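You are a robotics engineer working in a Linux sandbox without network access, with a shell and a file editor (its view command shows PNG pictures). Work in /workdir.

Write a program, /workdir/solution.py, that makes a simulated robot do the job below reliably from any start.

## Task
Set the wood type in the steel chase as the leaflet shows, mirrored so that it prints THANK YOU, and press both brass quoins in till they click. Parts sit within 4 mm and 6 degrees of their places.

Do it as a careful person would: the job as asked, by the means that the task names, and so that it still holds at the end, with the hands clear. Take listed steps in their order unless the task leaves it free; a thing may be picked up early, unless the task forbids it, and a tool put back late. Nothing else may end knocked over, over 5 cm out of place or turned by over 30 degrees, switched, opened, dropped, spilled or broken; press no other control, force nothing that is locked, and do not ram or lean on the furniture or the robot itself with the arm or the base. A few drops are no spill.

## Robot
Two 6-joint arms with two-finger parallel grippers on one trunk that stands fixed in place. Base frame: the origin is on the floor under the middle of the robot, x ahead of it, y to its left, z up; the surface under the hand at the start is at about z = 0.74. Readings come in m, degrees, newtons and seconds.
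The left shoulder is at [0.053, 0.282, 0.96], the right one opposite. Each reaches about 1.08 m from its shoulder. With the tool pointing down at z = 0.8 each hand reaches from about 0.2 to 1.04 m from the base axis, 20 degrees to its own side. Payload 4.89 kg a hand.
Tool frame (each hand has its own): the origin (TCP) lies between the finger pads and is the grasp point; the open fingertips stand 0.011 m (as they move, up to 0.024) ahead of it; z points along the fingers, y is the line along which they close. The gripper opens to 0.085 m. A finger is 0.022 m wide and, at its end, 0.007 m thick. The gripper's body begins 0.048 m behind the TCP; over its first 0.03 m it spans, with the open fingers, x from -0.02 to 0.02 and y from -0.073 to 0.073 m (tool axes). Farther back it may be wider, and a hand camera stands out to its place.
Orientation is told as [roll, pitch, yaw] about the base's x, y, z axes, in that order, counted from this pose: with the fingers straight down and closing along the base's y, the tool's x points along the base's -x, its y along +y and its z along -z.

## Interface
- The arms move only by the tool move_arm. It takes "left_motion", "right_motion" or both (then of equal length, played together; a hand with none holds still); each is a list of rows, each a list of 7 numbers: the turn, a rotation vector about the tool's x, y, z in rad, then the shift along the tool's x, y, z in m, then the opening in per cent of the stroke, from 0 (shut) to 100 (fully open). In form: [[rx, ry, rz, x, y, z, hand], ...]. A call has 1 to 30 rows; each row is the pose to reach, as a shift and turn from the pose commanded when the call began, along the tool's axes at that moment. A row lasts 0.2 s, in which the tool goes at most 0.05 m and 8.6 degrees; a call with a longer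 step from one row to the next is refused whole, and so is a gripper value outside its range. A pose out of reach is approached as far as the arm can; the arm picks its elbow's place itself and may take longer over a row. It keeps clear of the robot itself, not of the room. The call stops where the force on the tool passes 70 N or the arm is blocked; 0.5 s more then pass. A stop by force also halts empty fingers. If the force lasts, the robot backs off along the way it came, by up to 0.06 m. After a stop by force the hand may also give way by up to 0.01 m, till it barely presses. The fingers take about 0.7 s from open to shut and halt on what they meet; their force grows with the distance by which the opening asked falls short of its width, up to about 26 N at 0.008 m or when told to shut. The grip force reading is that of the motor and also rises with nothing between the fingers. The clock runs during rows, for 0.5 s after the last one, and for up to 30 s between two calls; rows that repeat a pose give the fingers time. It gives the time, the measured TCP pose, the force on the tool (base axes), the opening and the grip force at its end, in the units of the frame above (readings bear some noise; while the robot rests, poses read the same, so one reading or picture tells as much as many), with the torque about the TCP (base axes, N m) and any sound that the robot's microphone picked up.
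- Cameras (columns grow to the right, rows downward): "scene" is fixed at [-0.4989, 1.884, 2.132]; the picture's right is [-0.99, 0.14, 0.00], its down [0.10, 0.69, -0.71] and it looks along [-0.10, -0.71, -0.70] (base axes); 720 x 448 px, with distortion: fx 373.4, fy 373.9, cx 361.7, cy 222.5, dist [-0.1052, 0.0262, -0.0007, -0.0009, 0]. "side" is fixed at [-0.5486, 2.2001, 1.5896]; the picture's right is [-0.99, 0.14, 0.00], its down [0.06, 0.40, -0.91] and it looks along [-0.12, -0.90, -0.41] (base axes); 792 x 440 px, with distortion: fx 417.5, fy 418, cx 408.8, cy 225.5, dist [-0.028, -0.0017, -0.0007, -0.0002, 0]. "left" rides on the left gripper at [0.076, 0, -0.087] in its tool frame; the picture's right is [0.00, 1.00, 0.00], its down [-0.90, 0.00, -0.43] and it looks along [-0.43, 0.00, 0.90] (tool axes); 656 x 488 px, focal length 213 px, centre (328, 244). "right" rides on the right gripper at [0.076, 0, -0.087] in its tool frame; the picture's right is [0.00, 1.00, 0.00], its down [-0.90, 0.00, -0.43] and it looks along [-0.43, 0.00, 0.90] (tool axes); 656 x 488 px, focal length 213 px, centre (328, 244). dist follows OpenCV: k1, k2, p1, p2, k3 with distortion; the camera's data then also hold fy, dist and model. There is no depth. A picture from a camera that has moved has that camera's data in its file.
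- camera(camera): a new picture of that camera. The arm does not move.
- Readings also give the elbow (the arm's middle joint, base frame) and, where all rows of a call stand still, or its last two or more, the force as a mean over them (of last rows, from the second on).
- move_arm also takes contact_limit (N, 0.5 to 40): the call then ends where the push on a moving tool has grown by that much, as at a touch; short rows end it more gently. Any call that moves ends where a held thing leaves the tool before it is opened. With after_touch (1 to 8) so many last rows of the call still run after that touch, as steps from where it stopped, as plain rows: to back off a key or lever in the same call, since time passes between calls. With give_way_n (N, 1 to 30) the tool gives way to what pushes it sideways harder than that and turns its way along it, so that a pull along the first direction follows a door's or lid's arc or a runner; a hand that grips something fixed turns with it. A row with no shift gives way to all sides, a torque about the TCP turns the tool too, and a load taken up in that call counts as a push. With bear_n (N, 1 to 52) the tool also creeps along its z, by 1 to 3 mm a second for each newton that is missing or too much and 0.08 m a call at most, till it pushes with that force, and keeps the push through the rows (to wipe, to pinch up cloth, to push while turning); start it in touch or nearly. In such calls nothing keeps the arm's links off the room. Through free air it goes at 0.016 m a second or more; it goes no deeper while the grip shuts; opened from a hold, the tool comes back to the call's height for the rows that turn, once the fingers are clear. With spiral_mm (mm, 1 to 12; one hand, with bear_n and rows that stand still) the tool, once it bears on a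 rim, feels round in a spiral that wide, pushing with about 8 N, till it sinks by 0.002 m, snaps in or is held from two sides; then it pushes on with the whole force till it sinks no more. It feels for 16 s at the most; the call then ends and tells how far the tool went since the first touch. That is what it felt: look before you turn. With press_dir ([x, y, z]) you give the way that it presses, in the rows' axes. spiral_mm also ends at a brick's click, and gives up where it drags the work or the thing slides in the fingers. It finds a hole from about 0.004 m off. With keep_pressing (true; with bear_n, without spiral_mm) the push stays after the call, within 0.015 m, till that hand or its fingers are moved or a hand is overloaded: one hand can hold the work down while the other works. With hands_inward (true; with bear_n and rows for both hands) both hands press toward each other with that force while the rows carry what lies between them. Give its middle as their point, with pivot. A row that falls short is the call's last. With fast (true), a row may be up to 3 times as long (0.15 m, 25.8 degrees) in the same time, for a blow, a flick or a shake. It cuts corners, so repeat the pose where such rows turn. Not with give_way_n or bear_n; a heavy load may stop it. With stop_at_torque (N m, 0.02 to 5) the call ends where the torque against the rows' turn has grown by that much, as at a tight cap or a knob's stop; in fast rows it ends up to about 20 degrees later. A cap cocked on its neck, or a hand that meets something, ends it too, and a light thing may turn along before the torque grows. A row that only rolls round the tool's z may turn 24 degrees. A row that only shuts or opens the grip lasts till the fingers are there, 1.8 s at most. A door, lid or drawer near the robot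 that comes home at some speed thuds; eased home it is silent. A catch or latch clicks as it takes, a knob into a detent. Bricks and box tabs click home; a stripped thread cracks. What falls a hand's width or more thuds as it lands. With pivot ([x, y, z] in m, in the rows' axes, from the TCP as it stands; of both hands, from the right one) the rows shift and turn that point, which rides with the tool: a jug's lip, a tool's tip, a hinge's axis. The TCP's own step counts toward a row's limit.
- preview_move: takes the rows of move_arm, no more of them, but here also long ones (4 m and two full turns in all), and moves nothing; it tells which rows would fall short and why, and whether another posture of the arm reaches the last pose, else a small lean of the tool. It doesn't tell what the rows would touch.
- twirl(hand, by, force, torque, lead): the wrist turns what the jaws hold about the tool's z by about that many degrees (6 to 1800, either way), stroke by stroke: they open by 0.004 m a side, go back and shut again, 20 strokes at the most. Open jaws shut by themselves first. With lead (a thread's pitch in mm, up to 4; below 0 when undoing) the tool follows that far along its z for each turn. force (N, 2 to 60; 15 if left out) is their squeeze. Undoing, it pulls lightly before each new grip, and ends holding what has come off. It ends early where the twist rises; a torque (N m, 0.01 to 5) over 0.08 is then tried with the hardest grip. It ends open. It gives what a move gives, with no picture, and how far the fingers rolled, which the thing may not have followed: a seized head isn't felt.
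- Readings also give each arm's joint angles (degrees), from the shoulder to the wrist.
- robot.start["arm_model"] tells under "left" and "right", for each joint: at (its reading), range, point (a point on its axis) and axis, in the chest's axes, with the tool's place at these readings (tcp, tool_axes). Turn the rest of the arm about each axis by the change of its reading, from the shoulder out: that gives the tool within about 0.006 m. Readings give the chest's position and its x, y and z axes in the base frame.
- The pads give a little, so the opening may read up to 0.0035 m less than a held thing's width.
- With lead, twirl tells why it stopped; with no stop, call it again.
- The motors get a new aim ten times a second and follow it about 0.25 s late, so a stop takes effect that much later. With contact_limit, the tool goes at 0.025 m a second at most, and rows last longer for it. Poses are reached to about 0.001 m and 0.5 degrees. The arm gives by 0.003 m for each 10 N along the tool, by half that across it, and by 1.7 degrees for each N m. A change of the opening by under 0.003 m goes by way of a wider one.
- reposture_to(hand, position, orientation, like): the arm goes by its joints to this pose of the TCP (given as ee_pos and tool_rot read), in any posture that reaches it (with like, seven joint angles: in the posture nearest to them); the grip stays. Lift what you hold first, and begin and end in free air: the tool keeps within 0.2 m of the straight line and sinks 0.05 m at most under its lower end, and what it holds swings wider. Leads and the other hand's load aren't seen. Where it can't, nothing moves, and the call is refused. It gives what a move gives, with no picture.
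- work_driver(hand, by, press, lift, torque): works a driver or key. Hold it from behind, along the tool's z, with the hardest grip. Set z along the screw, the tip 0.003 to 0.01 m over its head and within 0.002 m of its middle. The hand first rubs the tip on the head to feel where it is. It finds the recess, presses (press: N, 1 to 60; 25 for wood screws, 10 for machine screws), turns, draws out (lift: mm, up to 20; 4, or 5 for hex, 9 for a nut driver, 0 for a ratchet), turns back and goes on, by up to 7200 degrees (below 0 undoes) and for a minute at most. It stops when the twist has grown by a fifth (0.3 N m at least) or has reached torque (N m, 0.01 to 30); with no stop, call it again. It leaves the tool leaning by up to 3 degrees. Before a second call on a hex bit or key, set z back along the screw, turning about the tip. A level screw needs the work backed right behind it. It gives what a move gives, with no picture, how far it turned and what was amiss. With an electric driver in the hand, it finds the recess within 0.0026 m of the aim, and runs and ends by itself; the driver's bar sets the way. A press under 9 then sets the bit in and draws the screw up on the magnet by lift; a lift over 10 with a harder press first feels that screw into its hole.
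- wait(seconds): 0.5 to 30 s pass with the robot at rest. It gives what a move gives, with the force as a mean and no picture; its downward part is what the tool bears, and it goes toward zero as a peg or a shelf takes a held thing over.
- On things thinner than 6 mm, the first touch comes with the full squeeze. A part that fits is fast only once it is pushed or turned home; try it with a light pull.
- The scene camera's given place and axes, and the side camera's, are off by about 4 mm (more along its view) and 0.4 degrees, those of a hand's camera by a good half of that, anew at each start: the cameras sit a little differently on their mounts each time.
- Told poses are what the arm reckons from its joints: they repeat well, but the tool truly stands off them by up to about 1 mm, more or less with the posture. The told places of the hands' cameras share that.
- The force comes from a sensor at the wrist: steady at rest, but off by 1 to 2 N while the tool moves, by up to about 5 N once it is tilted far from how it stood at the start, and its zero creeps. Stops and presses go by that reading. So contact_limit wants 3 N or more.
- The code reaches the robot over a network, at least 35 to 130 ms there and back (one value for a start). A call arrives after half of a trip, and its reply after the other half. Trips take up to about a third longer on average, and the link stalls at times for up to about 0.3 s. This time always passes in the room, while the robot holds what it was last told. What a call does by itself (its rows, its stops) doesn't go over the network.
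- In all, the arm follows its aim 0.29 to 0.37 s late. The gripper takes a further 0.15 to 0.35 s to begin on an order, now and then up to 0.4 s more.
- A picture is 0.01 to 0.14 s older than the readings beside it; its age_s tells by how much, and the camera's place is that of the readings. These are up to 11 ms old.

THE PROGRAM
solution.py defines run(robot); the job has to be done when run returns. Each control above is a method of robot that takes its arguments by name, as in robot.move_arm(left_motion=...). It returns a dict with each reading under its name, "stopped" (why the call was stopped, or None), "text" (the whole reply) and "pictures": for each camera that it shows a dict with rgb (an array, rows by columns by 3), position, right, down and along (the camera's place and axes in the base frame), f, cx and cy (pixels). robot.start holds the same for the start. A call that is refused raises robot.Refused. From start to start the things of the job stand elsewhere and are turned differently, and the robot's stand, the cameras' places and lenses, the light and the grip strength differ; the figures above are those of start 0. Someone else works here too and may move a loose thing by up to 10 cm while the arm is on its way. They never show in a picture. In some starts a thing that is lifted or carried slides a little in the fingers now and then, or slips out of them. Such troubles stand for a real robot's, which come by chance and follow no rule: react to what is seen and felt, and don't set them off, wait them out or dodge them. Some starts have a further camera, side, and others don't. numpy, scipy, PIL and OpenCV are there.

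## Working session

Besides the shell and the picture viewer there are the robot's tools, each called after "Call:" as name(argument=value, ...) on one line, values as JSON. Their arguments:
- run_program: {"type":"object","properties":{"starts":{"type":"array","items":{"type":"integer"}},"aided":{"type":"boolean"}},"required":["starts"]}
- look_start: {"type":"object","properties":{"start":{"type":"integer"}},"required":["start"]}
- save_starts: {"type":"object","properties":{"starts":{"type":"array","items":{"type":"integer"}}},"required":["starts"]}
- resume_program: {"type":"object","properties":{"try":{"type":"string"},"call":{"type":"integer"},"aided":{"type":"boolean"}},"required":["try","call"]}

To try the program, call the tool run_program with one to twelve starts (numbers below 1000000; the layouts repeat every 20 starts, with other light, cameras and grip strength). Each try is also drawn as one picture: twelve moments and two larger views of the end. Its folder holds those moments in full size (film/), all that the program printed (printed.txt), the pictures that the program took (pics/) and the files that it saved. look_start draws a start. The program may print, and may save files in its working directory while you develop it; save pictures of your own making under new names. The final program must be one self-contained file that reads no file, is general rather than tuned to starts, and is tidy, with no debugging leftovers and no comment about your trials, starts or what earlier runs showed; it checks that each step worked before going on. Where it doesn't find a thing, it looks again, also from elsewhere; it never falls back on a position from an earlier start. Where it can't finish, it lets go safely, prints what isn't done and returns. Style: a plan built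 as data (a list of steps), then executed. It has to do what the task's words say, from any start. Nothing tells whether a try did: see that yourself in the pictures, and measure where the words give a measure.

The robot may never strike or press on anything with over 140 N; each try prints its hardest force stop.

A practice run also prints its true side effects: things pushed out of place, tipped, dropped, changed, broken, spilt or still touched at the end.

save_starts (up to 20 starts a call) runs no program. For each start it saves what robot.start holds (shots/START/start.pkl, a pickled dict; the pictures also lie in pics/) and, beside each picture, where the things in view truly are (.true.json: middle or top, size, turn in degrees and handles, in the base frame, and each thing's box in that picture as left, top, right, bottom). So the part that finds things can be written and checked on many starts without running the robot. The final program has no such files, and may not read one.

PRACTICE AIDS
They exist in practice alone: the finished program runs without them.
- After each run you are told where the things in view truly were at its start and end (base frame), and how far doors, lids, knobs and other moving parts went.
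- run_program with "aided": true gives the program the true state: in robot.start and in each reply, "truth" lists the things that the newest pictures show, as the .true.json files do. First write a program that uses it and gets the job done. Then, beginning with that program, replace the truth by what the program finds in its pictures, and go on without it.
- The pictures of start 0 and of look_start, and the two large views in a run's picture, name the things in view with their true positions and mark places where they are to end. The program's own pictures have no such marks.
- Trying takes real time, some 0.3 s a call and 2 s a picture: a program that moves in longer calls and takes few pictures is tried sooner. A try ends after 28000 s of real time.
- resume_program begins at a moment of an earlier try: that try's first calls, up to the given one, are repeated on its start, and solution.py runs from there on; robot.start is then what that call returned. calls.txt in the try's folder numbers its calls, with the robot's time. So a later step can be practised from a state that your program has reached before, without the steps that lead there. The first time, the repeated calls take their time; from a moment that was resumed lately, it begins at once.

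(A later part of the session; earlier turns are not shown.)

```bash
cd /workdir && cat src/40_view.py src/50_find.py
```

```text
# ---------------------------------------------------------------- pictures

class View:
    """A hand camera's picture, with the place from which it was taken."""

    def __init__(self, picture, arm):
        self.arm = arm
        self.rgb = np.asarray(picture["rgb"], np.float32)
        self.focal, self.centre = picture["f"], np.array([picture["cx"], picture["cy"]])
        axes = np.column_stack([picture["right"], picture["down"], picture["along"]])
        self.told = pose(picture["position"], Rotation.from_matrix(axes).as_matrix())
        hand = [(frame, half + 1.5 * MM) for frame, half in finger_boxes(arm.opening) + [PALM]]
        self.gripper = placed(self.told @ inverse(CAMERA_IN_TOOL), hand)

    @property
    def camera(self):
        return shifted(self.told, self.arm.lift * Z) @ self.arm.mount

    @property
    def eye(self):
        return self.camera[:3, 3]

    def project(self, points, camera=None):
        """Pixels of the points; those behind the camera land far outside the picture."""
        camera = self.camera if camera is None else camera
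        local = (points - camera[:3, 3]) @ camera[:3, :3]
        pixels = self.centre + self.focal * local[..., :2] / np.maximum(local[..., 2:], 1e-3)
        return np.where(local[..., 2:] > 0.01, pixels, -1e4)

    def covers(self, pixels, margin=4):
        limit = np.array([self.rgb.shape[1], 0.8 * self.rgb.shape[0]]) - margin
        return ((pixels > margin) & (pixels < limit)).all(-1)

    def on_level(self, pixel, z):
        ray = self.camera[:3, :3] @ np.r_[(pixel - self.centre) / self.focal, 1]
        return self.eye + ray * (z - self.eye[2]) / ray[2]

    def scale_at(self, point):
        """Pixels to a metre."""
        return self.focal / max((point - self.eye) @ self.camera[:3, 2], 0.02)

    def stencil(self, boxes):
        """Mask of the pixels that the boxes cover."""
        mask = np.zeros(self.rgb.shape[:2], np.uint8)
        for frame, half in boxes:
            pixels = self.project(apply(frame, CORNERS * half))
            if np.abs(pixels).max() < 9000:
                cv2.fillConvexPoly(mask, cv2.convexHull(np.round(pixels).astype(np.int32)), 1)
        return mask

    @cached_property
    def root(self):
        return np.sqrt(self.rgb + 4)

    @cached_property
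    def tints(self):
        """Log ratios red to green and green to blue."""
        logs = np.log(cv2.GaussianBlur(self.rgb, (0, 0), 0.7) + 8)
        return logs[..., :2] - logs[..., 1:]

    @property
    def colour(self):
        """The tints, counted from the grey of the steel."""
        return self.tints - self.arm.grey.astype(np.float32)

    @cached_property
    def woodiness(self):
        """High on bare wood, low on black or red ink, in shade and in glare alike."""
        return self.rgb[..., 1] - 0.5 * self.rgb[..., 2]

    @cached_property
    def solidity(self):
        """1 on wood and brass, -1 on table, board and steel, 0 where ink or glare leaves it open."""
        span = 9 * MM * self.focal / max(self.eye[2] - TABLE_Z, 0.1)
        warm = np.clip((self.colour.sum(2) - 0.14) / 0.06, -1, 1)
        glare = np.clip((self.rgb.max(2) - 240) / 12, -1, 0)
        sure = cv2.morphologyEx(np.maximum(warm, glare), cv2.MORPH_CLOSE, disc(span))
        return np.maximum(sure, np.minimum(cv2.morphologyEx(sure, cv2.MORPH_CLOSE, disc(1.6 * span)), 0))


# ---------------------------------------------------------------- fitting shapes to pictures

Seen = namedtuple("Seen", "index points pixels normals slopes")


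def visible_edges(thing, view, screens, outline=False):
    """The edge points that show in a view, with their outward normals in the picture.

    slopes tells by how many pixels a point moves along its normal when shifted by a metre.
    """
    edges, axes, camera = thing.shape.edges, thing.frame[:3, :3], view.camera
    points = apply(thing.frame, edges.points * thing.stretch)
    local = (points - camera[:3, 3]) @ camera[:3, :3]
    rays = local / np.maximum(local[:, 2:], 1e-3)
    to_camera = axes.T @ camera[:3, :3]
    facing = np.einsum("nfk,nk->nf", edges.normals @ to_camera, local) < 0
    planes = np.cross(rays, edges.tangents @ to_camera)
    planes /= np.maximum(np.linalg.norm(planes[:, :2], axis=1, keepdims=True), 1e-9)
    slopes = planes * view.focal / np.maximum(local[:, 2:], 1e-3)
    spans = np.einsum("nfk,nk->nf", edges.spans @ to_camera, slopes)
    inward = np.where(facing[:, 0], spans[:, 0], spans[:, 1])
    signs = np.where(inward > 0, -1.0, 1.0)[:, None]
    pixels = view.centre + view.focal * rays[:, :2]
    keep = facing.any(1) & view.covers(pixels) & (local[:, 2] > 0.03)
    if outline:
        keep &= (facing[:, 0] != facing[:, 1]) & (edges.kinds != GLYPH_EDGE)
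    else:
        keep &= ~(facing & (np.abs(spans) > 0.5) & (np.abs(spans) < 2)).any(1)
        keep &= (edges.kinds != GLYPH_EDGE) | (facing[:, 0] & ~(facing[:, 1] & (np.abs(spans[:, 1]) > 0.5)))
    index = np.flatnonzero(keep)
    index = index[~screens.hide(points[index], camera[:3, 3])]
    return Seen(index, points[index], pixels[index], (planes[:, :2] * signs)[index],
                (slopes * signs)[index] @ camera[:3, :3].T)


def profiles(image, seen, offsets):
    """The picture across each edge point, averaged over a short stretch of the edge."""
    across = seen.pixels[:, None] + offsets[None, :, None] * seen.normals[:, None]
    along = (seen.normals[:, ::-1] * (1, -1))[:, None]
    return sum(sample(image, across + k * along) for k in (-1, 0, 1)) / 3


def find_edges(thing, view, seen, reach):
    """Offset (px) and strength (0 to 1) of the picture's edge next to each point."""
    offsets = np.arange(-reach - 1.25, reach + 1.3, 0.5)
    colours, wood = profiles(view.root, seen, offsets), profiles(view.woodiness, seen, offsets)
    steps = np.linalg.norm(colours[:, 3:] - colours[:, :-3], axis=2)
    rising = wood[:, 3:] > wood[:, :-3]
    kinds = thing.shape.edges.kinds[seen.index][:, None]
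    steps *= np.where(kinds == GLYPH_EDGE, rising, np.where((kinds == FACE_EDGE) & rising, 0.3, 1))
    offsets = (offsets[3:] + offsets[:-3]) / 2
    peaks = (steps[:, 1:-1] >= steps[:, :-2]) & (steps[:, 1:-1] > steps[:, 2:])
    merit = peaks * np.sqrt(steps[:, 1:-1]) * np.exp(-0.5 * (offsets[1:-1] / reach) ** 2)
    rows, best = np.arange(len(steps)), merit.argmax(1) + 1
    before, peak, after = (steps[rows, best + k] for k in (-1, 0, 1))
    fine = np.clip(0.25 * (before - after) / np.minimum(before - 2 * peak + after, -1e-6), -0.25, 0.25)
    return offsets[best] + fine, np.clip((peak - 0.2) / 1.0, 0, 1) * (merit.max(1) > 0)


def find_outline(evidence, seen, reach):
    """Offset (px) and strength of the place where the evidence turns from thing to ground."""
    offsets = np.arange(-np.ceil(reach) - 3, np.ceil(reach) + 4)
    total = np.cumsum(profiles(evidence, seen, offsets), axis=1)
    offsets = offsets + 0.5
    rows, best = np.arange(len(total)), (total - 1.5 * (offsets / reach) ** 2)[:, 3:-3].argmax(1) + 3
    inside, outside = total[rows, best] - total[rows, best - 3], total[rows, best] - total[rows, best + 3]
    return offsets[best], np.clip((inside + outside) / 6, 0, 1)


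def leeway(shift, rotation, stretch=1e-4):
    """How far a fit may stray from its start: shifts in mm, turns in degrees, stretch as a ratio."""
    return np.r_[np.ones(3) * shift * MM, np.ones(3) * rotation * DEG, np.ones(3) * stretch]


def fit(thing, views, others, sigmas, reaches=(3, 2, 1.5), axes=np.eye(3), evidence=None, held=False):
    """Moves a thing until its edges lie on those in the views, and scores the match from 0 to 1.

    others are boxes that may hide it. sigmas hold along the given axes. With evidence, a map
    for each view, only the outline is fitted, and reaches are in mm instead of pixels.
    """
    start, thing = thing, thing.at(thing.frame)
    screens = [Solids(others + ([] if held else view.gripper)) for view in views]
    weigh = np.eye(9)
    weigh[:3, :3] = weigh[3:6, 3:6] = axes.T
    weigh /= sigmas[:, None]
    for reach in reaches:
        rows, offsets, strengths, widths = [], [], [], []
        for k, view in enumerate(views):
            seen = visible_edges(thing, view, screens[k], evidence is not None)
            if len(seen.index) < 6:
                continue
            if evidence is None:
                width, (offset, strength) = reach, find_edges(thing, view, seen, reach)
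            else:
                width = max(2.0, reach * MM * view.scale_at(thing.place))
                offset, strength = find_outline(evidence[k], seen, width)
            stretches = (seen.slopes @ thing.frame[:3, :3]) * thing.shape.edges.points[seen.index]
            rows.append(np.hstack([seen.slopes, np.cross(seen.points - thing.place, seen.slopes), stretches]))
            offsets.append(offset)
            strengths.append(strength)
            widths.append(np.full(len(offset), width))
        if not rows:
            thing.score = 0.0
            return thing
        rows, offsets, strengths, widths = (np.concatenate(a) for a in (rows, offsets, strengths, widths))
        strayed = weigh @ np.r_[thing.place - start.place, turn_vector(thing.frame @ inverse(start.frame)),
                                thing.stretch - start.stretch]
        step = np.zeros(9)
        for tolerance in (1.0, 0.5, 0.3):
            weights = strengths / (1 + ((offsets - rows @ step) / (tolerance * widths)) ** 2)
            step = np.linalg.solve(rows.T @ (rows * weights[:, None]) + weigh.T @ weigh,
                                   rows.T @ (weights * offsets) - weigh.T @ strayed)
        thing.frame = pose(thing.place + step[:3], turn(step[3:6]) @ thing.frame[:3, :3])
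        thing.stretch = np.clip(thing.stretch + step[6:], 0.5, 1.5)
    slack = 0.7 if evidence is None else 1.5
    thing.score = float(np.mean(strengths * np.exp(-0.5 * ((offsets - rows @ step) / slack) ** 2)))
    return thing


# ---------------------------------------------------------------- chase, board and camera calibration

def find_chase(view, others=()):
    """The chase as one view shows it, found from its red mark, or None."""
    red = view.tints[..., 0] - np.median(view.tints[..., 0]) - view.tints[..., 1] + np.median(view.tints[..., 1])
    count, _, stats, centres = cv2.connectedComponentsWithStats((red > 0.22).astype(np.uint8))
    contrast = cv2.morphologyEx(view.root.sum(2), cv2.MORPH_GRADIENT, disc(3))
    contrast = cv2.GaussianBlur(np.minimum(contrast, 4), (0, 0), 1.2)
    guesses = []
    for k in range(1, count):
        mark = view.on_level(centres[k], CHASE_Z)
        area = stats[k, cv2.CC_STAT_AREA] / (view.scale_at(mark) * MM) ** 2
        if not (25 < area < 400 and norm(mark - view.eye) < 0.7 and view.covers(centres[k])):
            continue
        for yaw, size in itertools.product(np.arange(0, 360, 2) * DEG, (0.96, 1, 1.04)):
            axes = turn(yaw * Z)
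            middle = view.eye + (mark - view.eye) / size - axes @ CHASE_MARK
            pixels = view.project(CHASE.edges.points[::2] @ axes.T + middle)
            guesses.append(((sample(contrast, pixels[None])[0] * view.covers(pixels)).mean(), pose(middle, axes)))
    guesses.sort(key=lambda guess: -guess[0])
    fits = [fit(Thing(CHASE, frame), [view], list(others), leeway(6, (0.5, 0.5, 3)), (4, 3, 2, 1.5, 1.5))
            for _, frame in guesses[:4]]
    fits = [chase for chase in fits if chase.score > 0.45 and abs(chase.place[2] - CHASE_Z) < 20 * MM]
    return max(fits, key=lambda chase: chase.score, default=None)


def calibrate(arm, views, doubt):
    """Sets the mount and the grey of an arm's camera from its views of the chase; gives the chase.

    doubt is how far the chase's height may be from CHASE_Z.
    """
    sightings = []
    for view in views:
        chase = find_chase(view)
        if chase is not None:
            seen = visible_edges(chase, view, Solids(view.gripper))
            offsets, strengths = find_edges(chase, view, seen, 1.5)
            sightings.append((view, chase, seen, seen.pixels + offsets[:, None] * seen.normals, strengths))
    if len(sightings) < 5:
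        return None
    last = sightings[-1][1]

    def unpack(x):
        return pose(x[:3], turn(x[3:6])), pose(last.place + x[6:9], turn((heading(last.frame) + x[9]) * Z))

    def misfit(x):
        mount, frame = unpack(x)
        parts = [x[:6] / leeway(4, 0.3)[:6], np.full(100, (frame[2, 3] - CHASE_Z) / doubt / 10)]
        for view, _, seen, pixels, strengths in sightings:
            expected = view.project(apply(frame, CHASE.edges.points[seen.index]),
                                    shifted(view.told, arm.lift * Z) @ mount)
            parts.append(strengths * ((expected - pixels) * seen.normals).sum(1))
        return np.concatenate(parts)

    rough = least_squares(misfit, np.zeros(10), x_scale=MM, loss="soft_l1")
    best = least_squares(misfit, rough.x, x_scale=MM, loss="cauchy", f_scale=0.7)
    if np.median(np.abs(best.fun)) > 0.6:
        return None
    arm.mount, frame = unpack(best.x)
    steel = apply(frame, rectangle(78, 50) @ np.eye(2, 3) * MM)
    arm.grey = np.median([sample(view.tints, view.project(steel)[None])[0] for view, *_ in sightings], axis=(0, 1))
    return Thing(CHASE, frame, score=1.0)


def find_board(views, chase):
    """The board, found as the blue rectangle round the chase."""
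    grid = level_grid(chase.place[:2], (0.8, 1.0), 2 * MM, BOARD_Z)
    votes = np.zeros(grid.shape[:2])
    for view in views:
        pixels = view.project(grid)
        open_view = view.covers(pixels) & (sample(view.stencil(view.gripper), pixels) == 0)
        votes += open_view * np.where(sample(view.colour.sum(2), pixels) < -0.11, 1.5, -1)
    blue = cv2.morphologyEx((votes > 0).astype(np.uint8), cv2.MORPH_OPEN, disc(9))
    count, labels, stats, _ = cv2.connectedComponentsWithStats(blue)
    if count < 2:
        return None
    points = grid[labels == 1 + stats[1:, cv2.CC_STAT_AREA].argmax()][:, :2].astype(np.float32)
    corners = np.c_[cv2.boxPoints(cv2.minAreaRect(points)), np.full(4, BOARD_Z)]
    depth = min(corners[1] - corners[0], corners[2] - corners[1], key=norm)
    back = unit(depth) * np.sign(depth[0])
    middle = corners.mean(0) + (0.15 - norm(depth) / 2) * back
    guess = Thing(BOARD, pose(middle, np.column_stack([np.cross(back, Z), back, Z])))
    board = fit(guess, views, [], leeway((10, 10, 0.1), (0.01, 0.01, 2)), (5, 3, 2, 1.5))
    return board if board.score > 0.2 else None


# ---------------------------------------------------------------- finding and reading the parts

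BRASS_TINT = 0.5


def decor(board, chase):
    """Boxes round what is fixed and yet has the colour of a part: rail, board edges, leaflet, red mark."""
    edges = [box((-301, 301), (-151, -149), (-9, 0)), *(box((x - 1, x + 1), (-150, 150), (-9, 0)) for x in (-300, 300))]
    return placed(board.frame, edges + [BOARD.boxes[1], LEAFLET]) + placed(chase.frame, [box((-9, 9), (42, 57), (0, 1))])


def evidence_of(view, known):
    """A map: 1 where something unknown shows, -1 on bare ground, 0 behind known boxes."""
    hidden = cv2.dilate(view.stencil(known + view.gripper), disc(3))
    return view.solidity * (hidden == 0)


def fullness(views, known, grid):
    """How surely each point of the grid lies inside something unknown, up to 1."""
    total, count = np.zeros((2,) + grid.shape[:2])
    for view in views:
        pixels = view.project(grid)
        votes = sample(evidence_of(view, known), pixels) * view.covers(pixels)
        votes *= np.minimum(1, (0.28 / np.linalg.norm(grid - view.eye, axis=2)) ** 4)
        total += np.where(votes < 0, 2 * votes, votes)
        count += np.abs(votes)
    return np.maximum(total / (count + 0.3), -0.5).astype(np.float32)


def best_views(views, point, count):
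    """The nearest views that show the point well inside the picture and clear of the fingers."""
    corners = point + 12 * MM * CORNERS
    usable = [view for view in views if view.covers(view.project(corners)).all()
              and Solids(view.gripper).hide(corners, view.eye).sum() < 3]
    return sorted(usable, key=lambda view: norm(view.eye - point))[:count]


def correlation(a, b, weights):
    a, b = (v - np.average(v, weights=weights) for v in (a, b))
    return float((weights * a) @ b / np.sqrt(((weights * a) @ a) * ((weights * b) @ b) + 1e-9))


def legibility(thing, views, others):
    """How well a block's face agrees with its glyph, up to 1; None if no view shows that face."""
    shape, marks, weights = thing.shape, [], []
    ink = shape.inked(shape.face)
    for view in views:
        ray = unit(apply(inverse(thing.frame), view.eye) - shape.half[2] * Z)
        if ray[2] < 0.4:
            continue
        walls = np.maximum(*(shape.inked(shape.face + k * RELIEF * MM * ray / ray[2]) for k in (0.5, 1)))
        points = apply(thing.frame, shape.face + (ink > 0.5)[..., None] * RELIEF * MM * Z)
        pixels = view.project(points)
        shown = ~Solids(others + view.gripper).hide(points.reshape(-1, 3), view.eye) & view.covers(pixels).ravel()
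        if shown.mean() > 0.7:
            plain = np.where(ink > 0.5, 1, 1.05 - walls).ravel() * shown
            marks.append(correlation(sample(view.woodiness, pixels).ravel(), -ink.ravel(), plain))
            weights.append((ray[2] / norm(view.eye - thing.place)) ** 2)
    return float(np.average(marks, weights=weights)) if marks else None


def yellowness(thing, views):
    """The green to blue tint of a thing where glare washes it out least."""
    points = apply(thing.frame, CORNERS * thing.half * 0.5)
    return np.percentile([sample(view.colour, view.project(points)[None])[..., 1] for view in views], 70)


def glyph_guesses(block, views):
    """Blocks of type that the faces of an unread block suggest."""
    guesses = []
    patch = level_grid((0, 0), (38 * MM, 38 * MM), MM, 0)
    for attitude in CUBE_TURNS:
        frame = block.frame @ pose(axes=attitude)
        height = np.abs(attitude[:, 2]) @ block.half
        facing = [(unit(view.eye - block.place) @ frame[:3, 2], view) for view in views]
        facing = sorted((pair for pair in facing if pair[0] > 0.45), key=lambda pair: -pair[0])[:3]
        if not facing:
            continue
        pictures = [sample(view.woodiness, view.project(apply(frame, patch + (height + 2 * MM) * Z)))
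                    for _, view in facing]
        for shape in TYPE.values():
            template = -shape.inked(shape.face)
            maps = [cv2.matchTemplate(picture, template, cv2.TM_CCOEFF_NORMED) for picture in pictures]
            peaks = [np.subtract(np.unravel_index(m.argmax(), m.shape), (np.array(m.shape) - 1) / 2) for m in maps]
            middle = np.r_[np.median(peaks, axis=0) * MM, height - shape.half[2]]
            guesses.append(Thing(shape, frame @ pose(middle), score=np.mean([m.max() for m in maps])))
    return guesses


def refit(thing, views, others, reaches=(3, 2, 1.5, 1.5), sigmas=None):
    """Fits a thing anew; for type, the score also tells how well the glyph reads."""
    if sigmas is None:
        sigmas = leeway(4, 8, 0.1) if thing.shape is BLANK else leeway(4, 8)
    thing = fit(thing, views, others, sigmas, reaches)
    if thing.shape.glyph:
        mark = legibility(thing, views, others)
        thing.score = thing.score if mark is None else (thing.score + mark) / 2
    return thing


def levelled(thing, views, others):
    """A thing that lies all but flat, fitted again as lying flat on what is under it."""
    upward = thing.frame[2, :3]
    axis = np.abs(upward).argmax()
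    if norm(np.delete(upward * thing.half, axis), 1) > 1.5 * MM:
        return thing
    flat = thing.at(pose(thing.place, turn(turn_onto(thing.frame[:3, axis] * np.sign(upward[axis]), Z))
                         @ thing.frame[:3, :3]))
    gaps = np.array([TABLE_Z, BOARD_Z, FLOOR_Z]) - flat.corners[:, 2].min()
    gap = gaps[np.abs(gaps).argmin()]
    resting = abs(gap) < 2 * MM and thing.shape is not BLANK
    flat = flat.at(shifted(flat.frame, resting * gap * Z))
    flat = fit(flat, views, others, leeway((2, 2, 0.1 if resting else 2), (0.01, 0.01, 3)), (1.5, 1.5))
    return thing.at(flat.frame)


def distinct(things, symmetries):
    """The things without those that repeat an earlier one's shape and attitude."""
    kept = []
    for thing in things:
        if not any(other.shape is thing.shape and np.trace(other.frame[:3, :3].T @ thing.frame[:3, :3] @ s) > 2.97
                   for other in kept for s in symmetries[:None if thing.shape.either_way else 1]):
            kept.append(thing)
    return kept


def ranked(things):
    return sorted(things, key=lambda thing: -thing.score)


def recognise(spot, views, others, known):
    """The type, quoin or unread block at a spot. It is sure if no other reading comes near."""
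    evidence = [evidence_of(view, known) for view in views]
    tilts = [0 * X] + [22 * DEG * way for way in (X, Y, -X, -Y)]
    starts = [pose(spot, turn(tilt) @ turn(yaw * DEG * Z)) for tilt in tilts for yaw in (0, 30, 60)]
    outlines = [fit(Thing(BLANK, start), views, others, leeway(8, 20, 0.15), (8, 6, 4, 3), evidence=evidence)
                for start in starts]
    blocks = distinct(ranked(refit(block, views, others) for block in ranked(outlines)[:6]), CUBE_TURNS)[:3]
    if yellowness(blocks[0], views) > BRASS_TINT:
        guesses = [Thing(QUOIN, block.frame).turned(attitude) for block in blocks for attitude in CUBE_TURNS
                   if np.abs(attitude[:, 1]) @ block.half > block.half.max() - 2 * MM]
        guesses = distinct(guesses, HALF_TURNS)
    else:
        guesses = ranked(guess for block in blocks for guess in glyph_guesses(block, views))
        guesses = distinct([guess for guess in guesses[:30] if guess.score > 0.45], HALF_TURNS)[:7]
    parts = distinct(ranked(refit(guess, views, others) for guess in guesses), HALF_TURNS)
    if not parts or not matches(parts[0]) or parts[0].score < blocks[0].score - 0.15:
        return levelled(blocks[0], views, others)
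    parts[0].sure = parts[0].score - max((part.score for part in parts[1:]), default=0) > 0.08
    return levelled(parts[0], views, others)


def matches(thing):
    """Whether a fit is good enough to be believed."""
    return thing.score > (0.64 if thing.shape.glyph else 0.45)


def find_bar(views, others, known, grid):
    """The spacing bar, found as a long streak, or None."""
    full, cell = fullness(views, known, grid), norm(grid[1, 0] - grid[0, 0])
    stencil = level_grid((0, 0), (160 * MM, 160 * MM), cell, 0)
    guesses = []
    for yaw in np.arange(0, 180, 3) * DEG:
        kernel = (np.abs(stencil @ turn(yaw * Z))[..., :2] < (75 * MM, 8 * MM)).all(2).astype(np.float32)
        streak = cv2.filter2D(full, -1, kernel / kernel.sum(), borderType=cv2.BORDER_CONSTANT)
        guesses.append(Thing(BAR, pose(grid.reshape(-1, 3)[streak.argmax()], turn(yaw * Z)), score=streak.max()))
    guess = max(guesses, key=lambda guess: guess.score)
    if guess.score < 0.45:
        return None
    views = best_views(views, guess.place, 8)
    evidence = [evidence_of(view, known) for view in views]
    bars = [fit(guess.turned(turn(roll * DEG * X)), views, others, leeway(10, 15), (10, 7, 5, 3),
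                evidence=evidence) for roll in (0, 25, -25, 90)]
    bar = ranked(refit(bar, views, others) for bar in bars)[0]
    bar.sure = True
    return levelled(bar, views, others) if matches(bar) else None


def is_gone(thing, views, known):
    """Whether the views show bare ground where a thing was."""
    views = best_views(views, thing.place, 3)
    core = apply(thing.frame, CORNERS * thing.half * 0.5)[None]
    return bool(views) and fullness(views, known, core).mean() < -0.1
```

```bash
cd /workdir && cat src/60_grips.py src/70_bench.py
```

```text
# ---------------------------------------------------------------- grips and slots

Grip = namedtuple("Grip", "thing tool width opening")
Slot = namedtuple("Slot", "shape row x")

SETTING_DEPTH = 6.5 * MM
FINGER_GAPS = (6 * MM, 3 * MM)
ROW_Y, TYPE_GAP = 26.6 * MM, 0.25 * MM
FAR, NEAR = 1, -1


def grip_on(thing, closing, approach, tips, gap):
    """A grip, given in the thing's axes: the closing line, the way of the fingers and the place of their tips."""
    width = 2 * np.abs(closing) @ thing.half
    tool = pose(tips - fingertip(width) * approach, np.column_stack([np.cross(closing, approach), closing, approach]))
    return Grip(thing, tool, width, width + 2 * gap)


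def grip_skin(grip):
    return hand_skin(round(grip.opening / MM), round(grip.width / MM))


def lean_of(tool):
    return np.arccos(np.clip(-tool[2, 2], -1, 1))


def setting_grips(thing):
    """Grips with which a part can go straight into the chase.

    Type is held near its top, since the fingers must stop above the bar, and a little toward
    the open end of its row, so that they miss its neighbour.
    """
    if thing.shape is BLANK:
        return []
    if thing.shape is BAR:
        twins = [thing, thing.turned(turn(np.pi * X))]
        tips = [(x * MM, 0, z * MM) for x in (0, 20, -20, 40, -40) for z in (-4, 1)]
    else:
        twins = [thing.turned(axes) for axes in HALF_TURNS[:2 if thing.shape.either_way else 1]]
        tips = [(min(0, thing.half[0] - FINGER_HALF_WIDTH - 2.5 * MM), 0, thing.half[2] - SETTING_DEPTH)]
    grips = [grip_on(twin, closing, -Z, np.array(tip), gap)
             for tip in tips for gap in FINGER_GAPS for closing in (Y, -Y) for twin in twins]
    return [grip for grip in grips if lean_of(grip.thing.frame @ grip.tool) < 42 * DEG]


def moving_grips(thing):
    """Grips for moving a part or tipping it over, the surest first."""
    grips = []
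    for aside, reach, gap, slant in itertools.product((0, 7, -7), (3, -3), FINGER_GAPS, (0, 35, -35)):
        for axes in CUBE_TURNS:
            across, closing, approach = (axes @ turn(slant * DEG * Y)).T
            grip = grip_on(thing, closing, approach, (aside * across + reach * approach) * MM, gap)
            if grip.width < 40 * MM and lean_of(thing.frame @ grip.tool) < 62 * DEG:
                grips.append(grip)
    return grips


def row_of_slots(row, names):
    """Slots from the right-hand wall on, as the robot sees it, which mirrors the line for printing."""
    slots, edge = [], POCKET_X * MM
    for shape in (TYPE[name] for name in names):
        slots.append(Slot(shape, row, edge - TYPE_GAP - shape.half[0]))
        edge -= TYPE_GAP + 2 * shape.half[0]
    return slots


def quoin_slot(row):
    return Slot(QUOIN, row, -POCKET_X * MM + QUOIN.half[0] + 0.7 * MM)


def seat_of(slot):
    """Where a slot's part ends, in the chase's frame."""
    return pose((slot.x, slot.row * ROW_Y, slot.shape.half[2] - POCKET_DEPTH))


def is_seated(part, slot):
    """Whether a part, given in the chase's frame, stands in its slot. A quoin may stand proud till it is pressed."""
    offset = np.abs(part.place - seat_of(slot)[:3, 3])
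    limits = np.array([5 if slot.shape.glyph else 3, 2, 6 if slot.shape is QUOIN else 1.8]) * MM
    return (offset < limits).all() and norm(turn_vector(part.frame)) < (9 if slot.shape is QUOIN else 5) * DEG


# ---------------------------------------------------------------- the bench: what is known, looking and moving

HEADROOM = CHASE_Z + 21 * MM
HOVER = 45 * MM


class Bench:
    """What the robot knows of the bench, and how it looks round and moves there."""

    def __init__(self, robot):
        self.arms = [Arm(robot, "left"), Arm(robot, "right")]
        self.chase = self.board = None
        self.loose = []
        self.form = {}
        self.out = set(self.arms)
        self.shunned = []
        self.surveys = 0

    # -- the room

    @property
    def middle(self):
        return np.array([0.55, 0, CHASE_Z]) if self.chase is None else self.chase.place

    def parts(self, without=None):
        """The boxes of all loose and set parts."""
        set_parts = [part.at(self.chase.frame @ part.frame) for part in self.form.values() if part is not without]
        return boxes_of([thing for thing in self.loose if thing is not without] + set_parts)

    def screens(self, without=None):
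        """The boxes that may hide a part."""
        return self.parts(without) + self.chase.boxes + self.board.boxes

    def known(self, without=None):
        """The boxes that account for wood and brass in a picture."""
        return self.parts(without) + decor(self.board, self.chase)

    def obstacles(self, without=None):
        if self.board is None:
            return []
        return self.screens(without) + placed(self.board.frame, [TABLE, LEAFLET, SIDE_WALL])

    def arms_for(self, place):
        """The arms that may work at a place, the nearer one first."""
        side = place[1] - self.middle[1]
        return sorted((arm for arm in self.arms if arm.sign * side > -0.12), key=lambda arm: -arm.sign * side)

    def fits(self, arm, tool, points, obstacles, margin):
        """Whether the arm reaches a pose with the hand's points and its own joints clear of the obstacles."""
        if any(other is arm and norm(bad[:3, 3] - tool[:3, 3]) < 50 * MM and angle_between(bad, tool) < 15 * DEG
               for other, bad in self.shunned):
            return False
        near = Solids(boxes_near(obstacles, tool[:3, 3], 0.22))
        if near.distance(apply(tool, points)).min() < margin:
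            return False
        joints = arm.solve(tool)
        return joints is not None and Solids(obstacles).distance(arm.forward(joints)[1][2:]).min() > 80 * MM

    # -- moving

    def travel(self, arm, target, opening=None, held=None):
        """Takes a hand to a pose by the lowest clear way, with the other arm parked."""
        for other in self.out - {arm}:
            self.park(other)
        self.out.add(arm)
        self.cross(arm, target, opening, held)

    def park(self, arm):
        self.cross(arm, pose((0.45, self.middle[1] + 0.38 * arm.sign, 1.05), tool_axes()), FULL_OPENING)
        self.out.discard(arm)

    def cross(self, arm, target, opening=None, held=None):
        joints = arm.solve(target)
        if joints is None:
            raise Setback(f"the {arm.side} hand cannot reach {target[:3, 3].round(3)}")
        widths = sorted((round(arm.opening / MM), round((opening or arm.opening) / MM)))
        points = np.vstack([hand_skin(*widths[::-1])] + ([skin(held.boxes, 10 * MM)] if held else []))
        solids = Solids([part for part in self.obstacles() if apply(part[0], CORNERS * part[1])[:, 2].max() > CHASE_Z + 14 * MM])
        for height in (0, 0.825, 0.85, 0.88, 0.92, 0.98):
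            up, across, down = arm.way_to(target, joints, height)
            clouds = (apply(tool, points) for tool in ([arm.tool] + up)[-1:] + across)
            if all(cloud[:, 2].min() > HEADROOM - MM and solids.distance(cloud).min() > 6 * MM for cloud in clouds):
                break
        if not arm.follow(up + across + down, opening):
            raise Setback(f"the {arm.side} hand was stopped on its way: {arm.stopped}")
        if norm(arm.tool[:3, 3] - target[:3, 3]) > 5 * MM or angle_between(arm.tool, target) > 3 * DEG:
            self.shunned.append((arm, target))
            raise Setback(f"the {arm.side} hand fell short of {target[:3, 3].round(3)}")

    # -- looking

    def view(self, arm, point, distance, yaw=0.0, pitch=0.0, row=145):
        """A picture of a point, from farther off if need be; None if the hand cannot get there."""
        for extra in (0, 0.03, 0.06):
            tool = aimed_at(point, distance + extra, yaw, pitch, row)
            if self.fits(arm, tool, hand_skin(85, 85), self.obstacles(), 12 * MM):
                self.travel(arm, tool, FULL_OPENING)
                return arm.look()
        return None

    def views(self, arm, aims):
        return [view for view in (self.view(arm, *aim) for aim in aims) if view]

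    def close_ups(self, place, yaw=0.0):
        """Pictures of a place from above and aslant from four sides."""
        yaws = sorted((yaw + k * np.pi / 2 + np.pi) % (2 * np.pi) - np.pi for k in range(4))
        aims = [(place, 0.16, np.clip(yaw, -150 * DEG, 150 * DEG), -20 * DEG, 235) for yaw in yaws]
        aims.insert(2, (place, 0.15, yaws[1]))
        return self.views(self.arms_for(place)[0], aims)

    def get_bearings(self):
        """Finds the chase, calibrates both hands on it and finds the board."""
        self.chase = self.board = None
        views = []
        for arm in self.arms:
            self.find_the_chase(arm)
            side = -arm.sign * DEG
            aims = [(self.middle + arm.sign * y * Y + x * X, distance, yaw * side, pitch * DEG)
                    for x, y, distance, yaw, pitch in CALIBRATION_AIMS]
            own = self.views(arm, aims)
            self.chase = calibrate(arm, own, 20 * MM)
            if self.chase is not None:
                self.feel_the_floor(arm)
                self.chase = calibrate(arm, own, 0.3 * MM)
            if self.chase is None:
                raise Setback("the pictures of the chase do not agree")
            views += own
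        self.board = find_board(views, self.chase)
        if self.board is None:
            raise Setback("the work board is not to be seen")

    def find_the_chase(self, arm):
        middle = self.middle
        for x, y, yaw in ((0, 0, 0), (0, 0, 40), (0, 0.15, 0), (-0.12, -0.1, -40), (0.1, -0.1, 0), (0, 0.3, 0)):
            view = self.view(arm, middle + (x, y * arm.sign, 0), 0.28, yaw * DEG)
            chase = view and find_chase(view, self.parts())
            if chase:
                self.chase = chase.at(pose((*chase.place[:2], CHASE_Z), turn(heading(chase.frame) * Z)))
                return
        raise Setback("the chase is not to be seen")

    def feel_the_floor(self, arm):
        """Touches the empty chase's floor with shut fingers, which tells the arm's true height."""
        over = pose((*self.middle[:2], FLOOR_Z + fingertip(0)), tool_axes())
        self.travel(arm, backed_off(over, HOVER), 0.0)
        arm.line(backed_off(over, 8 * MM), contact_limit=6)
        arm.play([arm.tool] * 12, bear_n=4)
        error = over[2, 3] - arm.tool[2, 3]
        print('DBG floor', arm.side, error, arm.text)
        if abs(error) < 4 * MM:
            arm.lift += error
            arm.tool = shifted(arm.tool, error * Z)
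        arm.line(backed_off(over, HOVER))

    def survey(self):
        """Looks over the whole bench, each time from other places, and lists the loose parts anew."""
        turn_of, self.surveys = self.surveys % 3, self.surveys + 1
        xs, ys = SURVEY_AIMS[turn_of]
        views = []
        for arm in sorted(self.arms, key=lambda arm: arm not in self.out):
            aims = [(self.middle + (x, arm.sign * y, 0), 0.22, -arm.sign * 25 * DEG * turn_of)
                    for k, y in enumerate(ys) for x in xs[::1 if k % 2 else -1]]
            views += self.views(arm, aims)
        self.loose = []
        self.scan(views, self.middle - 0.05 * X, (0.54, 1.04))

    def scan(self, views, centre, size):
        """Forgets the loose things that the views show to be gone and lists those they show anew."""
        self.loose = [thing for thing in self.loose if not is_gone(thing, views, self.known(thing))]
        grid = level_grid(centre[:2], size, 2 * MM, FLOOR_Z + 2 * MM)
        in_front = apply(inverse(self.board.frame), grid)[..., 1] < 140 * MM
        if BAR not in [thing.shape for thing in self.loose + list(self.form.values())]:
            self.loose += filter(None, [find_bar(views, self.screens(), self.known(), grid)])
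        full = cv2.GaussianBlur(fullness(views, self.known(), grid) * in_front, (0, 0), 2.5)
        explained, added = self.parts(), []
        while len(added) < 25:
            near = Solids(boxes_near(explained, centre, norm(size))).distance(grid[full > 0]) < 7 * MM
            full[full > 0] *= ~near
            if full.max() < 0.5:
                break
            spot = grid.reshape(-1, 3)[full.argmax()]
            seen = best_views(views, spot, 6)
            thing = recognise(spot, seen, self.screens(), self.known()) if len(seen) > 1 else Thing(BLANK, pose(spot))
            thing.sure &= len(seen) > 2 and thing.shape is not QUOIN
            self.loose.append(thing)
            added.append(thing)
            explained = thing.boxes + [(pose(spot), np.full(3, 5 * MM))]
            print('DBG found', describe(thing))
        return added

    def examine(self, thing):
        """Looks closely at a doubtful thing from all sides, and lists it anew."""
        level = np.abs(thing.frame[2, :3]).argmin()
        views = self.close_ups(thing.place, np.arctan2(thing.frame[1, level], thing.frame[0, level]))
        self.loose.remove(thing)
        for found in self.scan(views, thing.place, (0.2, 0.2)):
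            if norm(found.place - thing.place) < 25 * MM:
                found.sure = True

    def see_chase(self, views, held=()):
        """Fits the chase anew, since it lies loose on the board."""
        chase = fit(self.chase, views, self.parts() + list(held), leeway((3, 3, 0.2), (0.01, 0.01, 2)), (4, 3, 2, 1.5))
        print('DBG chase', describe(chase))
        if chase.score < 0.4:
            raise Setback("the chase is not where it was")
        self.chase = chase

    def check_form(self, views):
        """Fits the set parts anew; those that are not in their slots count as loose again."""
        self.see_chase(views)
        for slot, part in list(self.form.items()):
            seen = best_views(views, apply(self.chase.frame, part.place), 4)
            if not seen:
                continue
            others = self.screens(part)
            flat = pose((*part.place[:2], seat_of(slot)[2, 3]), turn(heading(part.frame) * Z))
            rise = 3 if slot.shape is QUOIN else 0.2
            found = refit(part.at(self.chase.frame @ flat), seen, others, (4, 3, 2, 1.5), leeway((3, 3, rise), (0.2, 0.2, 2)))
            free = refit(found, seen, others, (4, 3, 2, 1.5))
            print('DBG form', slot.shape.name, ((apply(inverse(self.chase.frame), found.place) - seat_of(slot)[:3, 3]) / MM).round(1), round(found.score, 2), round(free.score, 2), end='; ')
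            if free.score > found.score + 0.15:
                found = free
            part.frame, part.score = inverse(self.chase.frame) @ found.frame, found.score
            if not (matches(part) and is_seated(part, slot)):
                del self.form[slot]
        print()


CALIBRATION_AIMS = [(0.13, 0.1, 0.22, 0, 0), (0, 0.15, 0.22, 0, 0), (-0.15, 0.1, 0.22, 0, 0), (0, 0, 0.2, 0, -20),
                    (0, 0, 0.14, 0, 0), (0, 0, 0.2, 0, 25), (0, -0.1, 0.2, 0, 0), (0, 0, 0.2, 80, 20),
                    (0, 0, 0.2, -80, 20)]
SURVEY_AIMS = [((-0.15, -0.01, 0.13), (0.1, 0.3)), ((-0.23, -0.08, 0.08), (0.03, 0.2, 0.38)),
               ((-0.18, 0, 0.16), (0.05, 0.22, 0.4))]
```

```bash
cd /workdir && cat src/80_job.py src/90_plan.py
```

```text
# ---------------------------------------------------------------- the work

BAR_TOP = 2 * BAR.half[2] - POCKET_DEPTH
PRESS_FORCES = (20, 35, 50)


class Compositor(Bench):
    """Fetches the parts and sets them."""

    def __init__(self, robot):
        super().__init__(robot)
        self.carried = None
        self.clicked = set()

    # -- fetching

    def locate(self, shape):
        """A loose part of this shape; failing that, an unread block that has to be turned over."""
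        surveyed = False
        for _ in range(25):
            wanted = [thing for thing in self.loose if thing.shape is shape]
            doubtful = [thing for thing in self.loose if not thing.sure]
            unread = [thing for thing in self.loose if thing.shape is BLANK and matches(thing)]
            if wanted and wanted[-1].sure:
                return wanted[-1]
            if wanted or doubtful:
                self.examine((wanted or [thing for thing in doubtful if thing.shape is BLANK] or doubtful)[-1])
            elif not surveyed:
                self.survey()
                surveyed = True
            elif unread and shape.glyph:
                return ranked(unread)[0]
            else:
                break
        raise Setback(f"no loose {shape.name} is to be seen")

    def grip_fits(self, arm, grip, frame, obstacles, margin=1.5 * MM):
        tool = frame @ grip.tool
        return self.fits(arm, tool, grip_skin(grip), obstacles, margin) and arm.solve(backed_off(tool, HOVER)) is not None

    def free_places(self, arm, thing):
        """Level places on the arm's side with room all round, the nearest first."""
        grid = level_grid(self.middle[:2] + (-0.04, arm.sign * 0.15), (0.32, 0.44), 10 * MM, CHASE_Z - 2 * MM).reshape(-1, 3)
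        radius = norm(thing.half[:2])
        room = Solids([part for part in self.screens(thing) if part[1][:2].min() < 0.1]).distance(grid) - radius
        past_edge = (np.abs(apply(inverse(self.board.frame), grid))[:, :2] - BOARD.boxes[0][1][:2]).max(1)
        grid[:, 2] = np.where(past_edge < 0, BOARD_Z, TABLE_Z)
        cost = np.linalg.norm(grid - thing.place, axis=1) + 20 * np.maximum(45 * MM - room, 0)
        cost[(np.abs(past_edge) < radius + 8 * MM) | (room < 15 * MM)] = np.inf
        places = []
        while len(places) < 4 and np.isfinite(cost.min()):
            places.append(grid[cost.argmin()])
            cost[np.linalg.norm(grid - places[-1], axis=1) < 70 * MM] = np.inf
        return places

    def find_rest(self, arm, thing, grips):
        """A grip and a free place at which it sets the thing down as nearly upright as can be, or None."""
        def merit(attitude):
            if thing.shape is BLANK:
                return -abs(attitude[2] @ thing.frame[2, :3])
            return abs(attitude[2, 2]) if thing.shape is BAR else attitude[2, 2] - 0.1 * abs(attitude[2, 1])

        obstacles, places = self.obstacles(thing), self.free_places(arm, thing)
        attitudes = [turn(yaw * Z) @ axes for axes in CUBE_TURNS for yaw in (0, np.pi / 4)]
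        attitudes.sort(key=lambda axes: -np.trace(axes.T @ thing.frame[:3, :3]))
        for _, equals in itertools.groupby(sorted(attitudes, key=lambda a: -round(merit(a), 1)), lambda a: round(merit(a), 1)):
            equals = list(equals)
            for grip in grips:
                upright = [axes for axes in equals if lean_of(axes @ grip.tool[:3, :3]) < 58 * DEG]
                for place, axes in itertools.product(places, upright):
                    rest = pose(place, axes)
                    rest[2, 3] += place[2] - grip.thing.at(rest).corners[:, 2].min()
                    if apply(rest @ grip.tool, grip_skin(grip))[:, 2].min() < place[2] + MM:
                        continue
                    onward = setting_grips(thing.at(rest))
                    if self.grip_fits(arm, grip, rest, obstacles, MM) and (not onward or any(
                            self.grip_fits(arm, later, later.thing.frame, obstacles) for later in onward[:4])):
                        return grip, rest
        return None

    def plan_pick(self, thing):
        """Arm, grip and resting pose; the last is None where the part can go straight to the chase."""
        obstacles, arms = self.obstacles(thing), self.arms_for(thing.place)
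        for margin, arm in itertools.product((3 * MM, 1.5 * MM), arms):
            for grip in setting_grips(thing):
                if self.grip_fits(arm, grip, grip.thing.frame, obstacles, margin):
                    return arm, grip, None
        for margin, arm in itertools.product((1.5 * MM, 0), arms):
            grips = [grip for grip in moving_grips(thing) if self.grip_fits(arm, grip, thing.frame, obstacles, margin)]
            found = self.find_rest(arm, thing, grips)
            if found:
                return (arm, *found)
        raise Setback(f"the fingers find no room at the {thing.shape.name}")

    def pick(self, arm, thing, grip):
        """Looks once more, grips the thing and lifts it."""
        tool = grip.thing.frame @ grip.tool
        views = self.views(arm, [(thing.place, 0.19 if thing.shape is BAR else 0.15, arm.lean_and_yaw(tool)[1])])
        self.travel(arm, backed_off(tool, HOVER), grip.opening)
        views.append(arm.look())
        others = self.screens(thing)
        found = levelled(refit(grip.thing, views, others), views, others)
        print('DBG pick', describe(found), ((found.place - thing.place) / MM).round(1))
        if not matches(found) or norm(found.place - thing.place) > 4 * MM:
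            thing.sure = False
            raise Setback(f"the {thing.shape.name} is not where it was")
        thing.frame = found.frame
        self.scan(views, thing.place, (0.12, 0.12))
        if not self.grip_fits(arm, grip, found.frame, self.obstacles(thing), -0.5 * MM):
            raise Setback(f"something is in the way at the {thing.shape.name}")
        tool = found.frame @ grip.tool
        arm.settle(backed_off(tool, 22 * MM + grip.tool[:3, 2] @ grip.tool[:3, 3] + fingertip(grip.width)))
        thing.sure = False
        if not arm.line(tool, contact_limit=5):
            raise Setback(f"the fingers met something at the {thing.shape.name}")
        arm.set_opening(0.0)
        print('DBG closed', arm.opening, grip.width, ((arm.tool - tool)[:3, 3] / MM).round(1), arm.force)
        if not -5 * MM < arm.opening - grip.width < 2 * MM:
            arm.set_opening(grip.opening)
            raise Setback(f"the fingers did not close on the {thing.shape.name} as they should")
        held = found.at(shifted(inverse(grip.tool), (inverse(arm.tool) @ tool)[:3, 3] * (1, 0, 1)))
        self.loose = [other for other in self.loose if other is not thing]
        self.carried = arm, held
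        return held

    def put_down(self, arm, held, rest):
        """Lowers what the hand holds till it touches, and lets go."""
        tool = rest @ inverse(held.frame)
        self.travel(arm, shifted(tool, 12 * MM * Z), held=held)
        arm.line(shifted(tool, -3 * MM * Z), step=3 * MM, contact_limit=4)
        self.let_go(arm)
        self.loose.append(Thing(held.shape, rest, held.stretch))

    def let_go(self, arm):
        arm.set_opening(arm.opening + 10 * MM)
        self.carried = None
        arm.line(backed_off(arm.tool, HOVER), step=15 * MM)

    def fetch(self, shape):
        """Takes a part up in its setting grip, after standing it upright in the open if need be."""
        for _ in range(5):
            thing = self.locate(shape)
            arm, grip, rest = self.plan_pick(thing)
            print('DBG plan', describe(thing), arm.side, grip.tool.round(3).tolist(), grip.opening, None if rest is None else rest.round(3).tolist())
            held = self.pick(arm, thing, grip)
            if rest is None:
                return arm, held
            self.put_down(arm, held, rest)
        raise Setback(f"the {shape.name} will not stand upright")

    # -- setting

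    def see_held(self, arm, held):
        """Fits the held part and the chase to one picture, so that the camera's errors cancel."""
        view, axes = arm.look(), arm.tool[:3, :3]
        found = fit(held.at(arm.tool @ held.frame), [view], [], leeway((2, 1, 0.2), (0.1, 0.2, 0.2)), (4, 3, 2, 1.5),
                    axes, held=True)
        slid = ranked(fit(held.at(arm.tool @ shifted(held.frame, down * MM * Z) @ pose(axes=turn(pitch * DEG * Y))), [view], [],
                          leeway((4, 1, 3), (0.3, 8, 0.3)), (6, 4, 3, 2, 1.5), axes, held=True)
                      for down in (0, 4) for pitch in (0, 15, -15))[0]
        for f in (found, slid):
            print('DBG held', arm.opening, round(f.score, 2), (((inverse(arm.tool) @ f.frame) - held.frame)[:3, 3] / MM).round(2),
                  (turn_vector(inverse(arm.tool) @ f.frame @ inverse(held.frame)) / DEG).round(2))
        if slid.score > found.score + 0.1:
            found = slid
        if arm.opening < 2 * held.half[1] - 6 * MM or found.score < 0.35:
            raise Setback(f"the {held.shape.name} is not in the fingers as it was")
        held.frame = inverse(arm.tool) @ found.frame
        self.see_chase([view], found.boxes)

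    def tool_for(self, held, x, y, foot):
        """The tool pose that holds a part upright with its foot at this place of the chase."""
        return self.chase.frame @ pose((x, y, foot + held.half[2])) @ inverse(held.frame)

    def lower_bar(self, arm, held, slot):
        self.travel(arm, self.tool_for(held, 0, 0, 22 * MM), held=held)
        arm.line(self.tool_for(held, 0, 0, 4 * MM), contact_limit=5)
        self.see_held(arm, held)
        arm.settle(self.tool_for(held, 0, 0, 3 * MM))
        print('DBG bar at', (inverse(self.chase.frame) @ arm.tool @ held.frame).round(4).tolist())
        arm.line(self.tool_for(held, 0, 0, -12 * MM), step=2 * MM, contact_limit=5)
        foot = (inverse(self.chase.frame) @ arm.tool @ held.frame)[2, 3] - held.half[2]
        print('DBG bar foot', foot, arm.text)
        if foot > -6 * MM:
            arm.play([arm.tool] * 3, bear_n=10, spiral_mm=3)
            print('DBG spiral', arm.text)

    def lower_type(self, arm, held, slot):
        """Lowers type or a quoin beside its place, brings it to the bar, down and along the row."""
        row = [part.place[0] - part.half[0] for other, part in self.form.items() if other.row == slot.row]
        beside = min(slot.x, min(row, default=1) - held.half[0]) - 3 * MM
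        outer, inner = slot.row * (ROW_Y + 1.5 * MM), slot.row * (ROW_Y - 0.6 * MM)
        self.travel(arm, self.tool_for(held, beside, outer, 23 * MM), held=held)
        self.see_held(arm, held)
        arm.settle(self.tool_for(held, beside, outer, 17 * MM))
        if not arm.line(self.tool_for(held, beside, outer, 3 * MM), contact_limit=5):
            raise Setback(f"the {held.shape.name} met something over its slot")
        entry = slot.x if slot.shape is QUOIN else beside + MM
        tips = apply(inverse(held.frame), fingertip(2 * held.half[1]) * Z)[2] + held.half[2]
        deepest = BAR_TOP + MM - tips
        for more in (0, 1, 2):
            y = inner - slot.row * more * 0.7 * MM
            arm.settle(self.tool_for(held, entry, y, 3 * MM))
            arm.line(self.tool_for(held, entry, y, deepest), step=2 * MM, contact_limit=5)
            now = inverse(self.chase.frame) @ arm.tool @ held.frame
            foot = now[2, 3] - held.half[2]
            print('DBG lowered', (now[:3, 3] / MM).round(1), round(foot / MM, 1), round(deepest / MM, 1), arm.stopped, arm.force)
            if foot < -1.5 * MM:
                arm.settle(self.tool_for(held, slot.x, y, max(deepest, foot + MM * bool(arm.stopped))))
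                print('DBG slid', ((inverse(self.chase.frame) @ arm.tool @ held.frame)[:3, 3] / MM).round(1), slot.x, arm.force)
                return
        raise Setback(f"the {held.shape.name} does not go into its slot")

    def set_part(self, slot):
        arm, held = self.fetch(slot.shape)
        (self.lower_bar if slot.shape is BAR else self.lower_type)(arm, held, slot)
        self.let_go(arm)
        self.form[slot] = held.at(seat_of(slot))
        views = [arm.look()]
        views += self.views(arm, [(apply(self.chase.frame, seat_of(slot)[:3, 3] * 0.6), 0.17, arm.lean_and_yaw(arm.tool)[1])])
        self.check_form(views)
        if slot not in self.form:
            self.scan(views, self.middle, (0.2, 0.26))
            raise Setback(f"the {slot.shape.name} does not stand in its slot")

    def press_quoin(self, slot):
        quoin = self.form[slot]
        top = apply(self.chase.frame, quoin.place + quoin.half[2] * Z - 2 * MM * X)
        arm = self.arms_for(top)[0]
        tool = pose(top + fingertip(0) * Z, tool_axes(heading(self.chase.frame) + np.pi / 2))
        self.travel(arm, backed_off(tool, 20 * MM), 0.0)
        arm.settle(backed_off(tool, 8 * MM))
        arm.line(backed_off(tool, -8 * MM), step=2 * MM, contact_limit=5)
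        print('DBG touch', arm.tool[2, 3] - fingertip(0), arm.text)
        for force in PRESS_FORCES:
            arm.play([arm.tool] * 8, bear_n=force)
            print('DBG press', force, arm.tool[2, 3] - fingertip(0), arm.text, arm.force, arm.keys)
            if "click" in arm.text:
                self.clicked.add(slot)
                break
        arm.line(backed_off(tool, HOVER))
        if slot not in self.clicked:
            raise Setback("the quoin did not click")

    def look_at_form(self):
        arm = self.arms_for(self.middle)[0]
        views = self.views(arm, [(self.middle, 0.19, yaw * DEG, -8 * DEG, 190) for yaw in (-90, 0, 90)])
        self.check_form(views)
        return views

    def proofread(self):
        count = len(self.form)
        self.look_at_form()
        if len(self.form) < count:
            raise Setback("a part has left its place")

    # -- after a setback

    def free_the_hand(self):
        """Sets down what is still held, and raises the hands. Gives the place where a part may have fallen."""
        if self.carried is None:
            return None
        arm, held = self.carried
        place = apply(arm.tool, held.place)
        if arm.opening > 10 * MM:
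            thing = held.at(arm.tool @ held.frame)
            found = self.find_rest(arm, thing, [Grip(thing, inverse(held.frame), arm.opening, arm.opening + 10 * MM)])
            if found:
                self.put_down(arm, held, found[1])
                return found[1][:3, 3]
        self.let_go(arm)
        return place

    def recover(self):
        """Frees the hands and looks again at what may have changed."""
        place = self.free_the_hand()
        if self.board is None or place is None:
            return
        ghost = Thing(BLANK, pose((*place[:2], CHASE_Z)))
        self.loose.append(ghost)
        self.examine(ghost)

    def withdraw(self):
        for arm in list(self.out):
            self.park(arm)


# ---------------------------------------------------------------- the plan

np.set_printoptions(suppress=True, precision=3)


def describe(t):
    return (f'{t.shape.name:6.6s} {(t.place * 1000).round(1)} yaw {heading(t.frame) / DEG:6.1f} '
            f'tilt {np.degrees(np.arccos(np.clip(t.frame[2, 2], -1, 1))):5.1f} s {t.score:.2f} {t.sure}')


Step = namedtuple("Step", "what action slots", defaults=[()])
TYPE_SLOTS = row_of_slots(FAR, "THANK") + row_of_slots(NEAR, ["flower", "Y", "O", "U", "flower"])
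PLAN = [
    Step("find the chase", Compositor.get_bearings),
    Step("find the parts", Compositor.survey),
    Step("lay the spacing bar", Compositor.set_part, (Slot(BAR, 0, 0.0),)),
    *(Step(f"set the {slot.shape.name}", Compositor.set_part, (slot,)) for slot in TYPE_SLOTS),
    Step("proofread the type", Compositor.proofread),
    Step("put in the far quoin", Compositor.set_part, (quoin_slot(FAR),)),
    Step("press the far quoin", Compositor.press_quoin, (quoin_slot(FAR),)),
    Step("put in the near quoin", Compositor.set_part, (quoin_slot(NEAR),)),
    Step("press the near quoin", Compositor.press_quoin, (quoin_slot(NEAR),)),
    Step("check the locked form", Compositor.proofread),
    Step("take the hands away", Compositor.withdraw),
]
TRIES = 4


def run(robot):
    compositor = Compositor(robot)
    done, setbacks = set(), Counter()
    while len(done) < len(PLAN):
        step = next(step for step in PLAN if step not in done)
        print('DBG STEP', step.what)
        try:
            step.action(compositor, *step.slots)
            done.add(step)
        except (Setback, robot.Refused) as setback:
            print(f"Setback at '{step.what}': {setback}")
            setbacks[step] += 1
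            with suppress(Setback, robot.Refused):
                compositor.recover()
            if setbacks[step] == TRIES:
                break
        done = {step for step in done if all(slot in compositor.form for slot in step.slots)}
    undone = [step.what for step in PLAN if step not in done]
    print("Not done: " + "; ".join(undone) if undone else "THANK YOU is set and both quoins have clicked.")
```

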